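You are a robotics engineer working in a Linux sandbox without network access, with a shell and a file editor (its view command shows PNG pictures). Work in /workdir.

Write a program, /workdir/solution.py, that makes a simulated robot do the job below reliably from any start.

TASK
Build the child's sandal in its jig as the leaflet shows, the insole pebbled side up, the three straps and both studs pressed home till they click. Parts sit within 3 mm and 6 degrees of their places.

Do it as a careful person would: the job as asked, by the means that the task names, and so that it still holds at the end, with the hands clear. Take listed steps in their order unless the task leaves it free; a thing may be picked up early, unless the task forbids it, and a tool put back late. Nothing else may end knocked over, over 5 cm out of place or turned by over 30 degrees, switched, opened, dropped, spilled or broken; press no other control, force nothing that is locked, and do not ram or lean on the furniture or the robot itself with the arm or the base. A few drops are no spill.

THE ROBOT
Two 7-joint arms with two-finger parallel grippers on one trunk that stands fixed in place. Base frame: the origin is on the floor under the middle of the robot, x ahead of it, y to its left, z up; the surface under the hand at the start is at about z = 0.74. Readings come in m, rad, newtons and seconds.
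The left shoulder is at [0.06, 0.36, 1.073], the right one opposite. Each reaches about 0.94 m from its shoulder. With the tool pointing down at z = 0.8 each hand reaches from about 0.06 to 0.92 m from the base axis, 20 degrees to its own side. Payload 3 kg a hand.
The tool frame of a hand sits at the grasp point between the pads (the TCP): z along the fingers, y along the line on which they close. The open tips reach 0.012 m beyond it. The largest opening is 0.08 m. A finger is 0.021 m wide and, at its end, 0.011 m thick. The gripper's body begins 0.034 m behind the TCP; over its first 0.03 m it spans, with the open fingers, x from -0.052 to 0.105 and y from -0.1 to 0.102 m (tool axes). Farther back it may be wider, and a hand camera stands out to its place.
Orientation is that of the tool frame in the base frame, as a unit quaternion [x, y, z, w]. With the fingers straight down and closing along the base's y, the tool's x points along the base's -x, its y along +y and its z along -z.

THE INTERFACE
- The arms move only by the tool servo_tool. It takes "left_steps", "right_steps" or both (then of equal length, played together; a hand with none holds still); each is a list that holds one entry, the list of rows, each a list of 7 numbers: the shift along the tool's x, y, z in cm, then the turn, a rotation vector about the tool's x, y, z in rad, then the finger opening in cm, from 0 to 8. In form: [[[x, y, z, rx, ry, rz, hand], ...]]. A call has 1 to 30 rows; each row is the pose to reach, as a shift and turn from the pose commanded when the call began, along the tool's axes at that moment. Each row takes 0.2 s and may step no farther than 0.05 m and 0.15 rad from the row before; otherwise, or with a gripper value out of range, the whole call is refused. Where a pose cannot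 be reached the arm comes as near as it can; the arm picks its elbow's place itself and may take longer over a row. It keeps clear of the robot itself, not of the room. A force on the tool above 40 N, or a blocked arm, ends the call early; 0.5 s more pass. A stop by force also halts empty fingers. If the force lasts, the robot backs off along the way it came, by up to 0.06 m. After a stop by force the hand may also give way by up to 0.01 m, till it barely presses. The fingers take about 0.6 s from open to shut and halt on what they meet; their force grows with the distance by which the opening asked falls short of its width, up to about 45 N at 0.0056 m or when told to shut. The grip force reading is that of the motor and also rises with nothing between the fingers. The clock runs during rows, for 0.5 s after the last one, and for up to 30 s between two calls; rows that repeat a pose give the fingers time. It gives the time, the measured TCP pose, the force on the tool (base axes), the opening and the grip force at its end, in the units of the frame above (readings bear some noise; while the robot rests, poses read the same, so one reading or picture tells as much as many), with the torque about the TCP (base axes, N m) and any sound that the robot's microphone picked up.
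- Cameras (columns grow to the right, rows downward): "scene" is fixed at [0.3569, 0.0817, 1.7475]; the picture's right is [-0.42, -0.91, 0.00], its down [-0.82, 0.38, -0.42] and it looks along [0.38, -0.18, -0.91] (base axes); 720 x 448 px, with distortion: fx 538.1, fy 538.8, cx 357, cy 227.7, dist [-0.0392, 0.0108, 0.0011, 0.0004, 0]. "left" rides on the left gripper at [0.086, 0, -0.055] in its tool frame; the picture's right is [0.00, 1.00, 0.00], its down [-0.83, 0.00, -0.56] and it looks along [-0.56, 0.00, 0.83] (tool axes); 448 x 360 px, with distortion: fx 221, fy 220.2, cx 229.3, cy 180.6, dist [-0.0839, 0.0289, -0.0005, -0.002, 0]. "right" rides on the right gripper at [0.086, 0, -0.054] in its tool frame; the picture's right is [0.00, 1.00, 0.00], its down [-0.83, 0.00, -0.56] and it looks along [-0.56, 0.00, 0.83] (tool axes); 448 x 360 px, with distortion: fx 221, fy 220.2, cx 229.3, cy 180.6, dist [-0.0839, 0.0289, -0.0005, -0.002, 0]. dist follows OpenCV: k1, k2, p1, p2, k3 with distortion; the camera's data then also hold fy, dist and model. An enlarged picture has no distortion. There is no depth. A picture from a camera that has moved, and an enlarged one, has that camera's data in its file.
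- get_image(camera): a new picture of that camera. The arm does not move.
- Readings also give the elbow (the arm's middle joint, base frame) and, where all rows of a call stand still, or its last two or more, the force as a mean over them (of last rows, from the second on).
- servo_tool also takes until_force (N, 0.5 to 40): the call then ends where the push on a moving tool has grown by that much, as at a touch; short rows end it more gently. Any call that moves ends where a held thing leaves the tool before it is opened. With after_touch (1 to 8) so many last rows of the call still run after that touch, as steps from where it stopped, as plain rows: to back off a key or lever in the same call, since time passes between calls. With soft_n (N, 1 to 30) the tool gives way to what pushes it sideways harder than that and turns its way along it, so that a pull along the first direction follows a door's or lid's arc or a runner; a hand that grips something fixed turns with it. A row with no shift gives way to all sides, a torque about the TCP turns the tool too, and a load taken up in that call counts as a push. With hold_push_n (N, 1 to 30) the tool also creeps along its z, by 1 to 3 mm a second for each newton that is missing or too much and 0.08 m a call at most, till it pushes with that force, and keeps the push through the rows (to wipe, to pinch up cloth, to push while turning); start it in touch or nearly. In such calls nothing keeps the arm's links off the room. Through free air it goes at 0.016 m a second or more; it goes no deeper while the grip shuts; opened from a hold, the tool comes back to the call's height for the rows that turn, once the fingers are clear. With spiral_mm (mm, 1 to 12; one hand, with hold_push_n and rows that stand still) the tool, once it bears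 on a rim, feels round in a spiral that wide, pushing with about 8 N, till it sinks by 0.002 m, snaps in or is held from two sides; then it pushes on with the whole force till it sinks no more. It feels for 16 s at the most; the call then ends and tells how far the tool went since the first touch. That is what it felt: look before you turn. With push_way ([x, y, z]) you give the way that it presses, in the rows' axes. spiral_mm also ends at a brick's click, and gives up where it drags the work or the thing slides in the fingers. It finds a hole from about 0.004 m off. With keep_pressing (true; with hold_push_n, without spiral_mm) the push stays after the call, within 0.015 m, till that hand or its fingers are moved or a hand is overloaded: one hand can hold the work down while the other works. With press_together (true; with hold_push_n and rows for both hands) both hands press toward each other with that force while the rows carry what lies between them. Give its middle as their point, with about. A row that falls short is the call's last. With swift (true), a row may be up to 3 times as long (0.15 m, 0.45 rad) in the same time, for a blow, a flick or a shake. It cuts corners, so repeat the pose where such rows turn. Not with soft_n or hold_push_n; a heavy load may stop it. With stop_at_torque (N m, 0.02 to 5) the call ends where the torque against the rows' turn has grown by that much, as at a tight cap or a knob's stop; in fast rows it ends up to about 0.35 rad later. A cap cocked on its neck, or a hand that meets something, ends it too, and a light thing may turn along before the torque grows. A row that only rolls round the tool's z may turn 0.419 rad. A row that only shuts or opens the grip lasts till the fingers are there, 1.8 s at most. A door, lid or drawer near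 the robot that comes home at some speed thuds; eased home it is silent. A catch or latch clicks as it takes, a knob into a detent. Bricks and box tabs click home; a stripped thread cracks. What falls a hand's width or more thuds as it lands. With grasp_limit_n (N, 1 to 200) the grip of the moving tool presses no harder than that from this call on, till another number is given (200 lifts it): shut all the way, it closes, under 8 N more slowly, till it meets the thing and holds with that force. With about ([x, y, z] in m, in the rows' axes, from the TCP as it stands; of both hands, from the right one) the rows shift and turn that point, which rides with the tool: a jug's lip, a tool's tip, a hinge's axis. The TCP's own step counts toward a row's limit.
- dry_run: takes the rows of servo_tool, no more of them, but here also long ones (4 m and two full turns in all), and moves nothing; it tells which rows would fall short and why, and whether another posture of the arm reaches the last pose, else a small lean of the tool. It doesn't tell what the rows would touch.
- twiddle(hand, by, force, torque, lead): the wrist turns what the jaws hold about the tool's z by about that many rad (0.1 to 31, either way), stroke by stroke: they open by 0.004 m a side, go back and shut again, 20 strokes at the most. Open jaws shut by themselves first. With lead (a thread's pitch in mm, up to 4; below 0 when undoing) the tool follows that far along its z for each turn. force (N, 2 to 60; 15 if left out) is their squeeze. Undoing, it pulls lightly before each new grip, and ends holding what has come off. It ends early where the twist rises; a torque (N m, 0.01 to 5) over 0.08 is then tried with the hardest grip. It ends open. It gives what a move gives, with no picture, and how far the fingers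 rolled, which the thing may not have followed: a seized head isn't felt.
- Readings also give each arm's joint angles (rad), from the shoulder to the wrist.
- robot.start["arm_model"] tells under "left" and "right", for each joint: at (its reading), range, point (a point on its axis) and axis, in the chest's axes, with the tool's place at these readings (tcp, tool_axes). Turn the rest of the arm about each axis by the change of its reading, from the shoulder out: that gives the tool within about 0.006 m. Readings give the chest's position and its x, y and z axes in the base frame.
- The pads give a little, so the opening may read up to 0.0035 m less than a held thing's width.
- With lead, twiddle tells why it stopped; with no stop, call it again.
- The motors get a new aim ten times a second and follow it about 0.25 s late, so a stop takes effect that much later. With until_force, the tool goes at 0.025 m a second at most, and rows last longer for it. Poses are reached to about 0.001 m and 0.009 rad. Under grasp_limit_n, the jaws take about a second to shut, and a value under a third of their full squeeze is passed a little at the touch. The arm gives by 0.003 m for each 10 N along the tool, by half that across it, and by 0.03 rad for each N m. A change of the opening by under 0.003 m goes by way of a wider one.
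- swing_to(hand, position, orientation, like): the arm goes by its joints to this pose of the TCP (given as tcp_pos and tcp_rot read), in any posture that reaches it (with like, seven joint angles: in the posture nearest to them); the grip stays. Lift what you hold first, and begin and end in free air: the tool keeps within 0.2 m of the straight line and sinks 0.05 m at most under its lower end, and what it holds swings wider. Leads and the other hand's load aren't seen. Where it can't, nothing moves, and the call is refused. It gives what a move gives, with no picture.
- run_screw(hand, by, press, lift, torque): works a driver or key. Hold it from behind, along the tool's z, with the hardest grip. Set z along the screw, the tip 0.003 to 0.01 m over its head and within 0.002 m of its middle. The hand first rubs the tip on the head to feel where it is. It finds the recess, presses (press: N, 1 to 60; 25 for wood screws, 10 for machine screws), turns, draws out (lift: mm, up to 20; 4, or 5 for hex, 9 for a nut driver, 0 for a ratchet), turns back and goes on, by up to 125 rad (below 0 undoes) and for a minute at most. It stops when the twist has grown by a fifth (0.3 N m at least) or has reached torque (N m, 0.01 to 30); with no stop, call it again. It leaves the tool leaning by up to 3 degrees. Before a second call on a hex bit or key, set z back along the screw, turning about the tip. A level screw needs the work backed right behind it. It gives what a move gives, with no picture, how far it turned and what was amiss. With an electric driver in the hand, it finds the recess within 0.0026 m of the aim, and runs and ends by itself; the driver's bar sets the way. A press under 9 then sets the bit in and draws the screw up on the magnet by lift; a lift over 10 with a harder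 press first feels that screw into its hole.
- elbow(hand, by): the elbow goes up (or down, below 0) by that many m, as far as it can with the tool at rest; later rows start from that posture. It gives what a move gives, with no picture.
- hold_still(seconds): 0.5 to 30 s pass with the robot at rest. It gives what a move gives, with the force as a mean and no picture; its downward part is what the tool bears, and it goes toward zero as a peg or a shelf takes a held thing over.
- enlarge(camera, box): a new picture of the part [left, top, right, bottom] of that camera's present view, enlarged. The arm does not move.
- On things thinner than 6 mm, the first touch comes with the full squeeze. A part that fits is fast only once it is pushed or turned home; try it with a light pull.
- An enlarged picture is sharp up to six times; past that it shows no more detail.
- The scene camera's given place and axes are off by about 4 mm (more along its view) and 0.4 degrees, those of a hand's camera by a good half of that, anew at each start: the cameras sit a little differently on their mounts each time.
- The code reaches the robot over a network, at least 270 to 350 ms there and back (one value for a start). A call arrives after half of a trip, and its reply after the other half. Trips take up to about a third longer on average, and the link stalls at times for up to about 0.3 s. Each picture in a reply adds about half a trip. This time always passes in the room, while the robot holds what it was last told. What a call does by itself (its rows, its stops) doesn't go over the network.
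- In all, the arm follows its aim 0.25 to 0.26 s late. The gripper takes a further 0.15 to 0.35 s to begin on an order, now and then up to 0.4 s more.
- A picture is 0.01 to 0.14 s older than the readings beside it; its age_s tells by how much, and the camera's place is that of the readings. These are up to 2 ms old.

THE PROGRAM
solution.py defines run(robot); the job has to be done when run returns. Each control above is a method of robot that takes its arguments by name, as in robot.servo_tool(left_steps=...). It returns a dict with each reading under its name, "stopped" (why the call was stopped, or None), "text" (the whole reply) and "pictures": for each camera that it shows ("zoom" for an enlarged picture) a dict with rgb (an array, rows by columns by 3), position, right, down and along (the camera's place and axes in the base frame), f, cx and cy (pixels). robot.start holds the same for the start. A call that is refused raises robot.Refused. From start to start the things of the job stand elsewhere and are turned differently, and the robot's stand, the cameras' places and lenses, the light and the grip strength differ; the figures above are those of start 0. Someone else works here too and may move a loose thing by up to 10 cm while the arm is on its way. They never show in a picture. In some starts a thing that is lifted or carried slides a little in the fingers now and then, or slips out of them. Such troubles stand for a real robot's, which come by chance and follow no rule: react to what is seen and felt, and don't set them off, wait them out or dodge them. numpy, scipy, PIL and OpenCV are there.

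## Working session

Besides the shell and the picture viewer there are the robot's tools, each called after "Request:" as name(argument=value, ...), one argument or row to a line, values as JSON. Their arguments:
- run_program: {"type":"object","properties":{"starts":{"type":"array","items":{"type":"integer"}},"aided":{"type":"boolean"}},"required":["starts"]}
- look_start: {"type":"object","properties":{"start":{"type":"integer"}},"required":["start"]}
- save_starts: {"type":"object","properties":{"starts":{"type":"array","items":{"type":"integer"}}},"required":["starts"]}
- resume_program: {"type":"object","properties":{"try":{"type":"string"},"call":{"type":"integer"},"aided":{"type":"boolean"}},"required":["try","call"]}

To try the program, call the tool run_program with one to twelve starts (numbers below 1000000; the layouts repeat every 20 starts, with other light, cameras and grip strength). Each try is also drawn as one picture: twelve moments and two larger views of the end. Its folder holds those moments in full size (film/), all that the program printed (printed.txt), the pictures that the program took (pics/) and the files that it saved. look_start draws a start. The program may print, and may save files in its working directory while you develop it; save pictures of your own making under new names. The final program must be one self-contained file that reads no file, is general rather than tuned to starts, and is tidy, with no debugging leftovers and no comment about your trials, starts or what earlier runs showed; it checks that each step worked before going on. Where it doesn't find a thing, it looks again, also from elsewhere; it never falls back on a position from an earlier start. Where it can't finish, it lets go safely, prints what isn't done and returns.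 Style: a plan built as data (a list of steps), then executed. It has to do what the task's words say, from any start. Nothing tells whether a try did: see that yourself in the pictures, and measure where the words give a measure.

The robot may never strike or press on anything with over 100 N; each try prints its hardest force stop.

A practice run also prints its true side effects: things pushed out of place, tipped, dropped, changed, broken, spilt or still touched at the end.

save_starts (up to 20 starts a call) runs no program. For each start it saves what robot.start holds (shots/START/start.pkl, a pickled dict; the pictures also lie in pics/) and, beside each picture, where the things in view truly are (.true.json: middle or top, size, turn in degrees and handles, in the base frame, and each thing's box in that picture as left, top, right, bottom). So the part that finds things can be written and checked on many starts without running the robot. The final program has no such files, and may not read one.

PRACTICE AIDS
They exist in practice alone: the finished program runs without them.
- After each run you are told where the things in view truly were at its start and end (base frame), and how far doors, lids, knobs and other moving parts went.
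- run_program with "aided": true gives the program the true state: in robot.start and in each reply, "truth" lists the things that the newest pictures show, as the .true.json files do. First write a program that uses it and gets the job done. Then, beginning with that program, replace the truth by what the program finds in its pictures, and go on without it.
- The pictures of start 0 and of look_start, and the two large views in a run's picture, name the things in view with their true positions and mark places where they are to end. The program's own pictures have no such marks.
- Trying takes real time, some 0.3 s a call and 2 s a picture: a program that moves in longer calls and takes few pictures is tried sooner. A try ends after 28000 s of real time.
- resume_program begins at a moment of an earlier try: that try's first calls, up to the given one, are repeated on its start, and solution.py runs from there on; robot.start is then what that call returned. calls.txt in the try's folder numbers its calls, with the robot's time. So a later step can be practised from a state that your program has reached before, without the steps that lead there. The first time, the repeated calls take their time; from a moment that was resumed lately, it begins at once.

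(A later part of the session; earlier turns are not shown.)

View /workdir/pics/m.png

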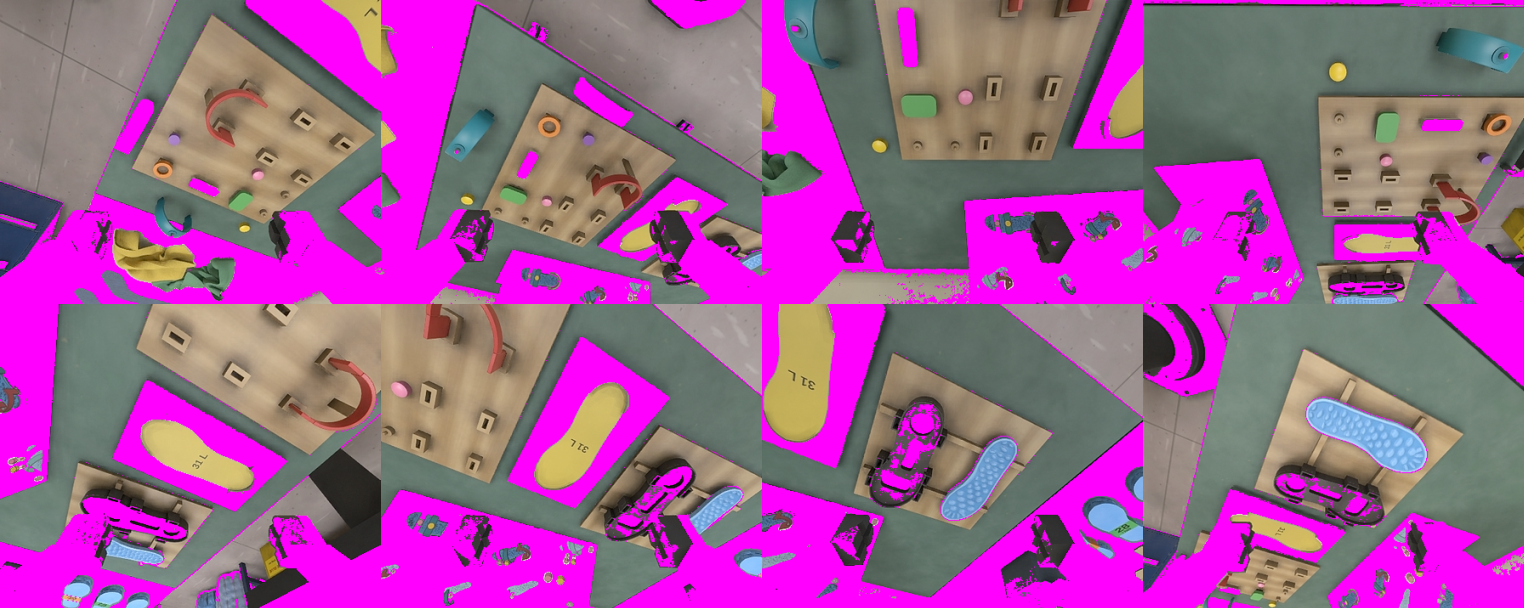

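```bash
cd /workdir && ls && wc -l src/*.py dev/*.py && cat src/10_geometry.py src/20_shapes.py
```

```text
dev
mk.sh
mont.py
pics
runs
sheet.py
shots
solution.py
src
start0
tab.py
    80 src/10_geometry.py
   258 src/20_shapes.py
   345 src/30_vision.py
   162 src/40_arms.py
   198 src/50_planning.py
   211 src/60_bench.py
   112 src/70_building.py
    25 src/80_plan.py
    19 dev/cal_r.py
    10 dev/calls.py
    30 dev/col.py
     8 dev/col2.py
    18 dev/e1.py
    17 dev/e2.py
    29 dev/e3.py
    11 dev/e4.py
    26 dev/f3.py
    18 dev/f4.py
    19 dev/f4b.py
    20 dev/f5.py
    82 dev/fit.py
    69 dev/hooks.py
    18 dev/kin.py
    72 dev/lib0.py
    23 dev/load.py
    19 dev/r1.py
     9 dev/r2.py
    11 dev/r3.py
     5 dev/r4.py
    37 dev/rp.py
    69 dev/shapes.py
  1391 dev/sol.py
    13 dev/t1.py
    11 dev/t2.py
    27 dev/t3.py
     9 dev/t4.py
    18 dev/vw.py
    24 dev/x1.py
  3523 total
"""Builds the child's sandal in its jig, following the leaflet.

The job is the list PLAN at the end of this file. Every part is found by fitting its shape to
pictures from the hand cameras, gripped in a way that suits both where it lies and where it goes,
measured again in the fingers, set in under a force guard and checked before the next step.

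Lengths are millimetres, angles degrees unless marked, poses 4 x 4 matrices in the base frame.
"""
import itertools
from dataclasses import dataclass, field

import cv2
import numpy as np
from scipy import fft, ndimage
from scipy.spatial.transform import Rotation

X, Y, Z = np.eye(3)
TABLE = 740.0
HANDS = ("left", "right")


class Trouble(Exception):
    """A step did not go as expected."""


# ---------------------------------------------------------------- poses

def unit(v):
    return v / (np.linalg.norm(v, axis=-1, keepdims=True) + 1e-12)


def pose(position=(0, 0, 0), rotation=np.eye(3)):
    out = np.eye(4)
    out[:3, :3], out[:3, 3] = rotation, position
    return out


def shift(x=0.0, y=0.0, z=0.0):
    return pose((x, y, z))


def turn(axis, degrees):
    return pose(rotation=Rotation.from_rotvec(np.multiply(axis, degrees), degrees=True).as_matrix())


def inv(T):
    return np.linalg.inv(T)


def apply(T, points):
    """Moves points by one pose, or by each of a stack of poses."""
    points = np.asarray(points, float)
    if T.ndim == 2:
        return points @ T[:3, :3].T + T[:3, 3]
    return points @ T[:, :3, :3].transpose(0, 2, 1) + T[:, None, :3, 3]


def rotvec(T):
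    return Rotation.from_matrix(T[..., :3, :3]).as_rotvec()


def nudge(T, twist, about):
    """Shifts a pose by twist[:3] and turns it by twist[3:] (rad) about a point."""
    R = Rotation.from_rotvec(twist[3:]).as_matrix()
    return pose(about + twist[:3] - R @ about, R) @ T


def angle(a, b):
    return np.degrees(np.arccos(np.clip(np.sum(unit(a) * unit(b), axis=-1), -1, 1)))


def aligned(a, b):
    """The shortest turn that takes direction a to direction b."""
    axis = np.cross(a, b)
    if np.linalg.norm(axis) < 1e-6:
        axis = np.cross(a, X if abs(a[0]) < 0.9 else Y)
    return turn(unit(axis), angle(a, b))


DOWN = turn(Y, 180)


# ---------------------------------------------------------------- shapes

class Mesh:
    """Solids lofted through loops of points. `solids` have the thing's colour, `trim` may not."""

    def __init__(self, solids, trim=()):
        points, faces, own = [], [], 0
        for number, (loops, endless) in enumerate([*solids, *trim]):
            loops = np.asarray(loops, float)
            corners = loops.reshape(-1, 3)
            tris = self._triangles(*loops.shape[:2], endless)
            if np.linalg.det(corners[tris] - corners.mean(0)).sum() < 0:
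                tris = tris[:, ::-1]
            faces.append(tris + sum(map(len, points)))
            points.append(corners)
            own += len(tris) * (number < len(solids))
        self.points, self.faces = np.vstack(points), np.vstack(faces)
        tris = self.points[self.faces]
        normals = np.cross(tris[:, 1] - tris[:, 0], tris[:, 2] - tris[:, 0])
        self.normals = unit(normals)

        sides = {}
        for number, face in enumerate(self.faces.tolist()):
            for a, b in zip(face, face[1:] + face[:1]):
                sides.setdefault((min(a, b), max(a, b)), []).append(number)
        edges = np.array([(*ends, both[0], both[-1]) for ends, both in sides.items()])
        bend = angle(self.normals[edges[:, 2]], self.normals[edges[:, 3]])
        self.edges, self.sharp = edges[bend > 0.5], bend[bend > 0.5] > 40
        self.own_edge = self.edges[:, 2] < own

        rng = np.random.default_rng(0)
        area = np.linalg.norm(normals[:own], axis=1)
        chosen = rng.choice(own, 2500, p=area / area.sum())
        self.cloud = np.einsum("nk,nkd->nd", rng.dirichlet(np.ones(3), 2500), tris[chosen])
        self.centre = (self.cloud.min(0) + self.cloud.max(0)) / 2
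        self.radius = np.linalg.norm(self.cloud - self.centre, axis=1).max()
        self.extent = np.linalg.norm(self.points - self.centre, axis=1).max()

    @staticmethod
    def _triangles(count, size, endless):
        ids = np.arange(count * size).reshape(count, size)
        quads = [(ids[i, j - 1], ids[i, j], ids[(i + 1) % count, j], ids[(i + 1) % count, j - 1])
                 for i in range(count if endless else count - 1) for j in range(size)]
        for cap in () if endless else (ids[0, ::-1], ids[-1]):
            quads += [(cap[j], cap[j + 1], cap[-j - 2], cap[-j - 1]) for j in range(size // 2 - 1)]
        return np.array([t for a, b, c, d in quads for t in ((a, b, c), (a, c, d))])

    def hides(self, eye, points, slack=0.5):
        """Which points this mesh hides from the eye; all in the mesh's own frame."""
        rays = points - eye
        hidden = np.zeros(len(points), bool)
        near = np.linalg.norm(np.cross(unit(rays), self.centre - eye), axis=1) < self.extent
        if near.any():
            tris = self.points[self.faces] - eye
            basis = np.linalg.inv(tris[np.linalg.det(tris) < -1e-3]).astype(np.float32)
            a, b, c = (rays[near].astype(np.float32) @ basis[:, :, k].T for k in range(3))
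            beyond = 1 + slack / np.linalg.norm(rays[near], axis=1, keepdims=True)
            hidden[near] = ((a > 0) & (b > 0) & (c > 0) & (a + b + c > beyond)).any(1)
        return hidden

    def contours(self, eye, spacing):
        """Points on the edges seen from the eye, their directions, and the outward
        direction at those on the outline of the coloured solids (zero at the others)."""
        start, end = self.points[self.edges[:, 0]], self.points[self.edges[:, 1]]
        normals = self.normals[self.edges[:, 2:]]
        facing = np.einsum("nkd,nd->nk", normals, eye - start) > 0
        outline = facing[:, 0] != facing[:, 1]
        length = np.linalg.norm(end - start, axis=1) * (outline | self.sharp & facing.any(1))
        total = np.cumsum(length)
        marks = np.arange(spacing / 2, total[-1], spacing)
        edge = np.searchsorted(total, marks)
        along = unit(end - start)[edge]
        points = end[edge] - along * (total[edge] - marks)[:, None]
        outward = normals[edge].sum(1) * (outline & self.own_edge)[edge, None]
        seen = ~self.hides(eye, points)
        return points[seen], along[seen], outward[seen]


def circle(radius, count=32):
    a = (np.arange(count) + 0.5) * 2 * np.pi / count
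    return radius * np.c_[np.cos(a), np.sin(a)]


def oblong(length, width, corner=0.0):
    signs = np.array([(1, 1), (-1, 1), (-1, -1), (1, -1)])
    centres = signs * (length / 2 - corner, width / 2 - corner)
    if not corner:
        return centres
    a = (np.arange(4)[:, None] + np.linspace(0, 1, 6)) * np.pi / 2
    return (centres[:, None] + corner * np.stack([np.cos(a), np.sin(a)], -1)).reshape(-1, 2)


def widened(polygon, by):
    along = unit(np.roll(polygon, -1, 0) - polygon)
    normal = np.c_[along[:, 1], -along[:, 0]]
    mitre = normal + np.roll(normal, 1, 0)
    return polygon + by * mitre / np.sum(mitre * normal, 1, keepdims=True)


def stack(levels, endless=False):
    return [np.c_[polygon, np.full(len(polygon), z)] for polygon, z in levels], endless


def prism(polygon, bottom, top):
    return stack([(polygon, bottom), (polygon, top)])


def lathe(profile, endless=False):
    return stack([(circle(r), z) for r, z in profile], endless)


LAST_X = (-102, -98, -91, -82, -72, -60, -46, -34, -22, -10, 2,
          14, 26, 38, 50, 61, 72, 82, 90, 96, 101)
LAST_LEFT = (10.0, 16.5, 22.4, 26.3, 28.0, 29.0, 29.6, 30.6, 31.6, 33.0, 34.5,
             36.2, 37.4, 37.3, 37.0, 34.2, 30.5, 25.2, 19.4, 13.0, 4.3)
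LAST_RIGHT = (-9.8, -16.3, -22.2, -26.1, -27.7, -28.0, -26.7, -25.7, -24.3, -25.1, -26.5,
              -30.4, -34.8, -38.3, -38.8, -38.6, -37.4, -34.2, -30.5, -25.6, -18.8)
LAST = np.vstack([(-104.4, 0.1), np.c_[LAST_X, LAST_RIGHT], (104.4, -7.5),
                  np.c_[LAST_X, LAST_LEFT][::-1]])
BED, RIM, INSERT, TAB, PLATE, BOARD = 16.0, 22.1, 8.0, 12.1, 11.4, 8.0
POCKETS = {"ring": (-69.2, 0.1), "shank": (-16.0, 4.0), "cushion": (46.2, -1.0)}
SOCKETS = {"heel strap": (-60.2, 0.6), "instep strap": (14.1, 1.8), "toe strap": (54.3, -0.8)}
HALF_SPAN = {"heel strap": 31.0, "instep strap": 37.6, "toe strap": 40.25}
POST_FOOT = {"instep strap": 49.3, "toe strap": 33.5}
BAND_WIDTH = {"instep strap": 24.0, "toe strap": 21.0}


def fence(corners, profile):
    """A wall along some corners of the sole's outline; the profile is (outward, height)."""
    return np.stack([np.c_[widened(LAST, out)[corners], np.full(len(corners), z)]
                     for out, z in profile], 1), False


def sole_mesh():
    rim = ((0, BED), (0, RIM), (-1.6, RIM), (-3, BED))
    solids = [prism(LAST, 0, BED), fence(range(-7, 8), rim), fence(range(11, 34), rim)]
    socket = ((21.6, 10.4, 0), (21.6, 10.4, RIM), (18.5, 7.3, RIM), (15.5, 4.3, RIM - 2.5),
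              (15.5, 4.3, 0))
    for (name, (x, y)), side in itertools.product(SOCKETS.items(), (1, -1)):
        at = (x, y + side * HALF_SPAN[name])
        solids.append(stack([(oblong(a, b) + at, z) for a, b, z in socket], endless=True))
    mouths = {"ring": circle(16.45), "shank": oblong(57.8, 17.7, 4.5),
              "cushion": oblong(31.8, 47.8, 9.5)}
    return Mesh(solids, [prism(mouths[n] + POCKETS[n], BED - 0.1, BED) for n in POCKETS])


def jig_mesh():
    guide = ((10.1, 0), (10.1, 10.4), (2.9, 10.4), (0.9, 6), (0.9, 0))
    return Mesh([prism(widened(LAST, 0.45), -0.1, 0)],
                [prism(oblong(250, 140), -PLATE, -0.1),
                 fence(range(-4, 5), guide), fence(range(17, 28), guide)])


def tabs(name):
    steps = ((13, 1.8, -TAB), (15, 3.8, 1 - TAB), (15, 3.8, 0))
    return [stack([(oblong(a, b) + (0, side * HALF_SPAN[name]), z) for a, b, z in steps])
            for side in (1, -1)]


def band(line, thickness):
    """The two faces of a band that follows a line in a plane."""
    along = unit(np.gradient(line, axis=0))
    out = np.c_[along[:, 1], -along[:, 0]] * thickness / 2
    return line + out, line - out


def arch_mesh(name, upright, rise, flatness):
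    a, half, foot = np.linspace(0, np.pi, 21), HALF_SPAN[name], POST_FOOT[name]
    arc = np.c_[half * np.sign(np.cos(a)) * np.abs(np.cos(a)) ** flatness,
                upright + rise * np.abs(np.sin(a)) ** flatness]
    outer, inner = band(np.vstack([(half, 0), arc, (-half, 0)]), 3.4)
    w = BAND_WIDTH[name] / 2
    loops = [[(w, *o), (-w, *o), (-w, *i), (w, *i)] for o, i in zip(outer, inner)]
    post = lathe([(2.9, foot), (2.9, foot + 6.2), (2.1, foot + 7)])
    return Mesh([(loops, False), *tabs(name), prism(circle(7.9, 16), foot - 3, foot)], [post])


def heel_mesh():
    a, half = np.linspace(0, np.pi, 19), HALF_SPAN["heel strap"]
    outer, inner = band(np.c_[-10.2 - 36.5 * np.sin(a), half * np.cos(a)], 3.8)
    loops = [[(*o, z), (*o, z - 16.1), (*i, z - 16.1), (*i, z)]
             for o, i, z in zip(outer, inner, 36.4 + 10.3 * np.sin(a))]
    legs = [prism(oblong(20.4, 3.8) + (0, y), 0, 36.4) for y in (half, -half)]
    return Mesh([(loops, False), *legs, *tabs("heel strap")])


def stud_mesh(r):
    return Mesh([lathe([(0.1, 7.5), (3.2, 7.5), (3.2, 1.2), (4.4, 0), (r, 0), (r, 8.6),
                        (0.85 * r, 10.4), (0.55 * r, 12.2), (0.1, 13)])])


def strap_board_mesh():
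    holders = [prism(oblong(28, 20) + (x, 50 + side * HALF_SPAN[name]), 0, 14)
               for name, x in (("heel strap", -60), ("instep strap", 30), ("toe strap", 112))
               for side in (1, -1)]
    pegs = [prism(circle(r, 8) + (118, y), 0, h) for y in (-36, -93) for r, h in ((7, 8), (3, 15))]
    stands = [prism(oblong(a, b) + at, 0, h) for a, b, at, h in (
        (5, 14, (-105, 50), 44), (24, 24, (-105, -90), 7.5), (11, 11, (-115, -30), 7.5),
        (48, 9, (-25, -90), 7.5), (22, 38, (52, -85), 7.5))]
    return Mesh([prism(oblong(300, 250), -BOARD, 0)], holders + pegs + stands)


def sole_board_mesh():
    rails = [prism(oblong(10, 220) + (x, 0), 0, 10) for x in (-57, 54)]
    return Mesh([prism(oblong(260, 250), -BOARD, 0)], rails)


def leaflet_mesh():
    return Mesh([stack([(oblong(193 - 190 * t, 420) + (96.5 + 39 * t, 0), 265 * t)
                        for t in np.linspace(0, 1, 25)])])


def finger_mesh(opening):
    levels = ((9, 0, 14.3, 12), (9, 0, 14.3, -6), (9, 7, 15, -6.1), (11, 16, 25.5, -23),
              (11, 11, 25.5, -34))
    return Mesh([stack([(oblong(2 * w, b - a) + (0, side * (opening + a + b) / 2), z)
                        for w, a, b, z in levels]) for side in (1, -1)])


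@dataclass
class Kind:
    """What a thing looks like. `turns` is its symmetry about its z: 1, 2, or 0 if round.
    `flips` says it is the same upside down; `flat` that it only ever lies flat; `swing` is how
    far it may be turned from facing the robot."""
    mesh: Mesh
    colour: str
    turns: int = 1
    flips: bool = False
    flat: bool = False
    swing: int = 180

    def twins(self, step=15):
        """All the poses, in the thing's own frame, that look alike."""
        spins = [turn(Z, a) for a in range(0, 360, 360 // self.turns if self.turns else step)]
        flip = shift(z=INSERT) @ turn(X, 180)
        return np.array(spins + [s @ flip for s in spins if self.flips])


KINDS = {
    "jig": Kind(jig_mesh(), "yellow", flat=True),
    "strap board": Kind(strap_board_mesh(), "wood", flat=True),
    "sole board": Kind(sole_board_mesh(), "wood", turns=2, flat=True),
    "leaflet": Kind(leaflet_mesh(), "paper", flat=True, swing=30),
    "sole": Kind(sole_mesh(), "black"),
    "insole": Kind(Mesh([prism(widened(LAST, -4), 0, 7.2)]), "blue"),
    "cushion": Kind(Mesh([prism(oblong(30, 46, 8.8), 0, INSERT)]), "green", turns=2, flips=True),
    "shank": Kind(Mesh([prism(oblong(56, 16, 4), 0, INSERT)]), "grey", turns=2, flips=True),
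    "ring": Kind(Mesh([lathe([(15.55, 0), (15.55, INSERT), (10.2, INSERT), (9.25, INSERT - 1),
                              (9.25, 0)], endless=True)]), "orange", turns=0, flips=True),
    "core": Kind(Mesh([prism(circle(8.5), 0, INSERT)]), "purple", turns=0, flips=True),
    "toe strap": Kind(arch_mesh("toe strap", 14.1, 16.3, 1.09), "grey", turns=2),
    "instep strap": Kind(arch_mesh("instep strap", 12.0, 34.0, 1.0), "teal", turns=2),
    "heel strap": Kind(heel_mesh(), "red"),
    "pink stud": Kind(stud_mesh(9.5), "pink", turns=0),
    "yellow stud": Kind(stud_mesh(11.0), "yellow", turns=0),
}
```

```bash
cd /workdir && cat src/30_vision.py
```

```text
# ---------------------------------------------------------------- pictures

# Colours as segments in (log red/green, log blue/green), balanced on the grey of the fingers.
COLOURS = {
    "grey": ((-0.03, 0.0), (0.03, -0.08)), "mat": ((-0.12, -0.09), (-0.26, -0.17)),
    "wood": ((0.12, -0.19), (0.34, -0.52)), "yellow": ((0.06, -0.55), (0.2, -1.6)),
    "blue": ((-0.17, 0.16), (-0.5, 0.42)), "purple": ((0.16, 0.3), (0.5, 0.75)),
    "green": ((-0.32, -0.36), (-0.7, -0.8)), "orange": ((0.4, -0.48), (0.85, -0.95)),
    "teal": ((-0.28, 0.03), (-1.2, 0.1)), "pink": ((0.22, 0.1), (0.65, 0.2)),
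    "red": ((0.6, -0.1), (1.3, -0.3)), "beige": ((0.04, -0.2), (0.08, -0.3)),
    "dusk": ((0.08, -0.04), (0.16, -0.08)),
}


def camera_pose(picture):
    axes = np.array([picture["right"], picture["down"], picture["along"]]).T
    return pose(1000 * np.array(picture["position"]), Rotation.from_matrix(axes).as_matrix())


class Camera:
    """A hand camera: its lens, its stated mount, the measured error of that, and its white."""

    def __init__(self, picture, tool, opening):
        self.f, self.middle = picture["f"], np.array([picture["cx"], picture["cy"]])
        self.size = np.array(picture["rgb"].shape[1::-1])
        self.mounts, self.error = [], np.eye(4)
        view = View(self, picture, tool, opening)
        spots = [(10, side * (opening / 2 + 18 + d), -15 - 1.5 * d)
                 for side in (1, -1) for d in np.linspace(-2, 2, 9)]
        self.white = np.median(sample(view.rgb, view.project(apply(tool, spots))), 0) + 8.0

    @property
    def stated_mount(self):
        mean = np.mean(self.mounts, 0)
        return pose(mean[:3, 3], Rotation.from_matrix(mean[:3, :3]).as_matrix())


def sample(image, pixels):
    pixels = np.asarray(pixels, np.float32)
    flat = pixels.reshape(-1, pixels.shape[-2], 2)
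    values = cv2.remap(image, flat[..., 0], flat[..., 1], cv2.INTER_LINEAR,
                       borderMode=cv2.BORDER_REPLICATE)
    return values.reshape(pixels.shape[:-1] + image.shape[2:])


class View:
    """One picture without distortion, and where it was taken from."""

    def __init__(self, camera, picture, tool, opening):
        self.camera, self.stated, self.tool = camera, camera_pose(picture), tool
        self.f, self.middle = picture["f"], np.array([picture["cx"], picture["cy"]])
        self.rgb, self.fingers, self.masks = picture["rgb"], finger_mesh(opening), {}
        self.size = np.array(self.rgb.shape[1::-1])
        if picture.get("dist") is not None:
            lens, ideal = (np.array([[self.f, 0, self.middle[0]], [0, fy, self.middle[1]], Z])
                           for fy in (picture["fy"], self.f))
            self.rgb = cv2.undistort(self.rgb, lens, np.array(picture["dist"], float), None, ideal)
        self.lab = cv2.cvtColor(self.rgb.astype(np.float32) / 255, cv2.COLOR_RGB2Lab)
        camera.mounts.append(inv(tool) @ self.stated)

    @property
    def pose(self):
        return self.stated @ self.camera.error

    @property
    def eye(self):
        return self.pose[:3, 3]

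    def project(self, points):
        local = apply(inv(self.pose), points)
        return local[..., :2] / np.maximum(local[..., 2:], 1) * self.f + self.middle

    def inside(self, pixels, margin=0.0):
        return ((pixels >= margin) & (pixels <= self.size - 1 - margin)).all(-1)

    def mask(self, colour):
        """Where the picture has this colour; for "open", where the fingers leave it free."""
        if not self.masks:
            logs = np.log((cv2.GaussianBlur(self.rgb, (3, 3), 0.6) + 8.0) / self.camera.white)
            hue = (logs[..., ::2] - logs[..., 1:2]).astype(np.float32)
            gaps = []
            for a, b in np.array(list(COLOURS.values()), np.float32):
                t = np.clip((hue - a) @ (b - a) / np.sum((b - a) ** 2), 0, 1)
                gaps.append(np.sum((hue - a - t[..., None] * (b - a)) ** 2, -1))
            nearest, light = np.argmin(gaps, 0), logs.mean(-1)
            found = {name: nearest == k for k, name in enumerate(COLOURS)}
            found["black"] = (found["grey"] | found["dusk"]) & (light < -0.25)
            found["paper"] = (found["grey"] | found["beige"]) & (light > 0.3)
            found["grey"] = found["grey"] & (light > -0.9)
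            free = np.ones(self.rgb.shape[:2], np.uint8)
            corners = self.project(apply(self.tool, self.fingers.points))
            for face in np.round(corners).astype(np.int32)[self.fingers.faces]:
                cv2.fillConvexPoly(free, face, 0)
            found["open"] = cv2.erode(free, np.ones((5, 5), np.uint8)) > 0
            self.masks = found
        return self.masks[colour].astype(np.float32)

    def unhidden(self, points, others):
        """Which points are in the picture and not behind the fingers or the (mesh, pose) others."""
        seen = self.inside(self.project(points), 3)
        for mesh, at in [(self.fingers, self.tool), *others]:
            back = inv(at)
            seen[seen] = ~mesh.hides(apply(back, self.eye), apply(back, points[seen]), 1.2)
        return seen


# ---------------------------------------------------------------- fitting shapes to pictures

@dataclass
class Edges:
    """Points of a shape's edges, each with the line in one picture that it should lie on."""
    view: View
    points: np.ndarray
    targets: np.ndarray
    normals: np.ndarray
    found: np.ndarray
    outline: np.ndarray
    share: float

    def misfit(self, at):
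        """Distances from the lines, and their slopes for moves of the point and the camera."""
        view, world = self.view, apply(at, self.points)
        local = apply(inv(view.pose), world)
        error = np.sum((view.project(world) - self.targets) * self.normals, 1)
        slope = np.c_[self.normals, -np.sum(self.normals * local[:, :2], 1) / local[:, 2]]
        return (error * local[:, 2] / view.f, world, slope @ view.pose[:3, :3].T,
                -np.c_[slope, np.cross(local, slope)])


def pixel_size(view, point):
    return apply(inv(view.pose), point)[2] / view.f


def match_edges(view, kind, at, reach, others):
    """Looks across each visible edge of the shape, as far as reach, for an edge in the picture."""
    mesh = kind.mesh
    pixel = pixel_size(view, apply(at, mesh.centre))
    points, along, outward = mesh.contours(apply(inv(at), view.eye), max(mesh.radius / 45, pixel))
    keep = outward.any(1) | (reach <= 2 and pixel < 1) | kind.flat
    keep[keep] = view.unhidden(apply(at, points[keep]), others)
    if pixel <= 0 or keep.sum() < 8:
        return None
    share = outward[keep].any(1).sum() / max(outward.any(1).sum(), 1)
    points, along, outward = points[keep], along[keep], outward[keep]
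    pixels, ahead, out = (view.project(apply(at, points + 0.1 * d)) for d in (0, along, outward))
    tangent = unit(ahead - pixels)
    normal = np.c_[tangent[:, 1], -tangent[:, 0]]
    normal *= np.where(np.sum((out - pixels) * normal, 1) < 0, -1, 1)[:, None]

    span = np.clip(reach / pixel, 1.5, 60)
    steps = np.arange(-span - 4, span + 4.1, 0.5)
    line = pixels[:, None] + normal[:, None] * steps[:, None]
    side = tangent[:, None] * min(1.5, 0.5 / pixel)
    profile = sum(sample(view.lab, line + k * side) for k in (-1, 0, 1)) / 3
    slope = 2 * np.linalg.norm(ndimage.gaussian_filter1d(profile, 1.4, 1, order=1), axis=2)
    leaves = -8 * ndimage.gaussian_filter1d(sample(view.mask(kind.colour), line), 3, 1, order=1)
    peak = (slope > np.roll(slope, 1, 1)) & (slope >= np.roll(slope, -1, 1))
    peak &= (np.abs(steps) <= span) & view.inside(line, 2) & (slope > 1.3)
    score = peak * np.minimum(slope, 8) * np.exp(-(steps / span) ** 2)
    score = score * (0.2 + np.clip(leaves, 0, 1) * outward.any(1)[:, None])
    best, rows = np.maximum(score.argmax(1), 1), np.arange(len(score))
    a, b, c = (slope[rows, best + k] for k in (-1, 0, 1))
    offset = steps[best] + np.clip(0.25 * (a - c) / np.minimum(a - 2 * b + c, -1e-6), -0.5, 0.5)
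    return Edges(view, points, pixels + normal * offset[:, None], normal, score.max(1) > 0,
                 outward.any(1), share)


@dataclass
class Fit:
    """A pose, and how well each picture bears it out (0 to 1, None where it is not seen)."""
    pose: np.ndarray
    grades: list

    @property
    def grade(self):
        grades = [g for g in self.grades if g is not None]
        if len(grades) < min(2, len(self.grades)):
            return sum(grades) / 3
        return (np.mean(grades) + min(grades)) / 2


LOOSE, LEVEL = (20, 20, 20, 30, 30, 30), (20, 20, 10, 0.05, 0.05, 20)
SLIDING = (20, 20, 0.1, 0.05, 0.05, 20)
COARSE, FINE = (8, 5, 3, 2, 1.2, 0.8, 0.6), (3, 2, 1.2, 0.8, 0.6)
MOUNT_DOUBT = np.array([2.5, 2.5, 2.5, 0.004, 0.004, 0.004])


def refine(kind, start, views, others=(), doubt=LOOSE, reaches=COARSE, camera=None):
    """Fits a pose to the edges in the views. `doubt` is how far off the start may be along and
    about the base axes. With a camera, the error of its mount is fitted as well."""
    at, centre = start, kind.mesh.centre
    stiffness = np.r_[doubt[:3], np.radians(doubt[3:]), MOUNT_DOUBT] ** -2.0
    for reach in reaches:
        matches = [match_edges(view, kind, at, reach, others) for view in views]
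        for _ in range(3):
            about = apply(at, centre)
            strayed = np.r_[about - apply(start, centre), rotvec(at @ inv(start)), np.zeros(6)]
            if camera:
                strayed[6:] = np.r_[camera.error[:3, 3], rotvec(camera.error)]
            normal, pull = np.diag(stiffness), stiffness * strayed
            for edges in filter(None, matches):
                error, world, slope, lens = edges.misfit(at)
                pixel = pixel_size(edges.view, about)
                jacobian = np.c_[slope, np.cross(world - about, slope),
                                 lens * (edges.view.camera is camera)]
                weight = edges.found / (1 + (error / max(reach / 3, pixel / 2)) ** 2)
                weight *= 40 / max(len(error), 80) / (0.1 ** 2 + (pixel / 3) ** 2)
                normal += jacobian.T @ (jacobian * weight[:, None])
                pull += jacobian.T @ (weight * error)
            step = -np.linalg.solve(normal, pull)
            at = nudge(at, step[:6], about)
            if camera:
                camera.error = camera.error @ nudge(np.eye(4), step[6:], np.zeros(3))
    return Fit(at, [agreement(view, kind, at, others) for view in views])


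def agreement(view, kind, at, others=()):
    """The share of the outline that lies on edges, times the share of the surface in colour."""
    edges = match_edges(view, kind, at, 1.5, others)
    cloud = kind.mesh.cloud[:500]
    cloud = apply(at, cloud[~kind.mesh.hides(apply(inv(at), view.eye), cloud)])
    cloud = cloud[view.unhidden(cloud, others)]
    if edges is None or edges.outline.sum() < 12 or edges.share < 0.2 or len(cloud) < 10:
        return None
    tolerance = 0.35 + 0.6 * pixel_size(view, apply(at, kind.mesh.centre))
    on_edge = edges.found * np.exp(-(edges.misfit(at)[0] / tolerance) ** 2)
    coloured = sample(view.mask(kind.colour), view.project(cloud)).mean()
    return float(np.average(on_edge, weights=edges.outline + 0.3) * min(1, coloured / 0.7)
                 * min(1, 0.4 + 1.5 * edges.share))


def attitudes(kind, tumbled):
    """Orientations to try: standing or lying as usual, or tumbled any way."""
    ups = [Z]
    if tumbled and not kind.flat:
        for tilt in range(15, 91 if kind.flips else 181, 15):
            count = max(1, round(18 * np.sin(np.radians(tilt))))
            ups += [apply(turn(Z, 360 * k / count) @ turn(X, tilt), Z) for k in range(count)]
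    step = 15 if len(ups) > 1 else 5
    swing = kind.swing // kind.turns if kind.turns else 1
    spins = [turn(Z, a) for a in range(-swing, swing, step)]
    return (np.array(spins)[:, None] @ np.array([aligned(up, Z) for up in ups])).reshape(-1, 4, 4)


def silhouette_search(kind, views, near, tumbled, count):
    """The poses near a point whose silhouettes best fill the thing's colour in all the views."""
    mesh, size = kind.mesh, 56
    cell = mesh.radius / 12
    turned = attitudes(kind, tumbled)
    clouds = apply(turned, mesh.cloud[:1200] - mesh.centre).astype(np.float32)
    grid = np.stack(np.meshgrid(np.arange(size), np.arange(size)), -1) - size / 2
    scores = []
    for view in views:
        distance, frame = np.linalg.norm(near - view.eye), aligned(Z, near - view.eye)[:3, :3]
        pixels = view.project(near + cell * grid @ frame[:, :2].T)
        blur = max(0.3, 0.4 * cell / abs(pixel_size(view, near)))
        mask = sample(cv2.GaussianBlur(view.mask(kind.colour), (0, 0), blur), pixels)
        known = sample(view.mask("open"), pixels) * view.inside(pixels)
        local = clouds @ frame.astype(np.float32)
        cells = np.rint(local[..., :2] / (cell * (1 + local[..., 2:] / distance))).astype(int)
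        stamps = np.zeros((len(turned), size, size), np.uint8)
        stamps[np.arange(len(turned))[:, None], cells[..., 1] + size // 2,
               cells[..., 0] + size // 2] = 1
        rings = cv2.dilate(stamps.reshape(-1, size), np.ones((5, 5), np.uint8))
        rings = rings.reshape(stamps.shape) - stamps
        kernels = sum(sign * k / k.sum((1, 2), np.float32, keepdims=True)
                      for sign, k in ((np.float32(1), stamps), (np.float32(-1), rings)))
        spectrum = fft.rfft2(fft.ifftshift(mask * known + 0.3 * (1 - known)).astype(np.float32))
        scores.append((fft.irfft2(np.conj(fft.rfft2(kernels)) * spectrum), frame, distance))

    across = cell * np.arange(-13, 14)
    hopeful = np.argsort(-sum(s.max((1, 2)) for s, _, _ in scores))[:150]
    ranked = []
    for k in hopeful:
        lowest = apply(turned[k], mesh.points - mesh.centre)[:, 2].min()
        heights = TABLE + np.array([0] if kind.flat else [0, 8, 16, 24]) - lowest - near[2]
        moves = np.stack(np.meshgrid(across, across, heights), -1).reshape(-1, 3)
        total = 0
        for score, frame, distance in scores:
            local = moves @ frame
            total += sample(score[k], local[:, :2] / (cell * (1 + local[:, 2:] / distance))
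                            + size / 2)
        best = np.argmax(total)
        ranked.append((total[best] / len(views),
                       pose(near + moves[best]) @ turned[k] @ pose(-mesh.centre)))
    distinct = []
    for score, at in sorted(ranked, key=lambda item: -item[0]):
        if len(distinct) < count and all(mismatch(kind, at, b)[1] > 25 for _, b in distinct):
            distinct.append((score, at))
    return distinct


def mismatch(kind, a, b):
    """How far apart two poses of a thing are, in position and in angle, allowing for symmetry."""
    twins = b @ kind.twins(step=360)
    if kind.turns:
        turned = np.degrees(np.linalg.norm(rotvec(inv(a) @ twins), axis=1)).min()
    else:
        turned = angle(a[:3, 2], twins[:, :3, 2]).min()
    return np.linalg.norm(apply(a, kind.mesh.centre) - apply(b, kind.mesh.centre)), turned


def fit_at_rest(kind, start, views, others=(), reaches=COARSE):
    """Refines the pose of a thing on the bench. It counts as level unless a tilt fits better."""
    if kind.flat:
        return refine(kind, start, views, others, SLIDING, [3 * r for r in reaches[:3]] + [*FINE])
    free = refine(kind, start, views, others, LOOSE, reaches)
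    up = free.pose[:3, 2] * (np.sign(free.pose[2, 2]) if kind.flips else 1)
    if angle(up, Z) > 35:
        return free
    upright = nudge(free.pose, np.r_[0, 0, 0, rotvec(aligned(up, Z))],
                    apply(free.pose, kind.mesh.centre))
    level = refine(kind, upright, views, others, LEVEL, FINE)
    return free if free.grade > level.grade + 0.03 else level


def recognise(kind, views, near, others=(), enough=0.75):
    """The best fit of a thing lying near a point, without a guess at how it is turned."""
    fits = []
    for tumbled, count in ((False, 2), (True, 5)):
        fits += [fit_at_rest(kind, at, views, others)
                 for _, at in silhouette_search(kind, views, near, tumbled, count)]
        best = max(fits, key=lambda fit: fit.grade + 0.04 * fit.pose[2, 2])
        if kind.flat or best.grade > enough:
            break
    return best


def likely_spots(kind, views, count=8):
    """Places on the bench where the views show a patch of a thing's colour and size."""
    cell, mesh = 3.0, kind.mesh
    height = TABLE + 8 + (mesh.centre[2] - mesh.cloud[:, 2].min())
    grid = np.stack(np.meshgrid(np.arange(300, 1100, cell), np.arange(-700, 700, cell), [height],
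                                indexing="ij"), -1)[:, :, 0]
    votes, voters = 0.0, 0.0
    for view in views:
        pixels = view.project(grid)
        known = sample(view.mask("open"), pixels) * view.inside(pixels)
        votes, voters = votes + known * sample(view.mask(kind.colour), pixels), voters + known
    share, width = votes / (voters + 0.5), mesh.radius / cell
    patch = ndimage.gaussian_filter(share, 0.45 * width) - ndimage.gaussian_filter(share, width)
    peaks = np.argwhere((patch == ndimage.maximum_filter(patch, int(1.5 * width))) & (patch > 0.01))
    return [grid[i, j] for i, j in sorted(peaks, key=lambda p: -patch[p[0], p[1]])[:count]]
```

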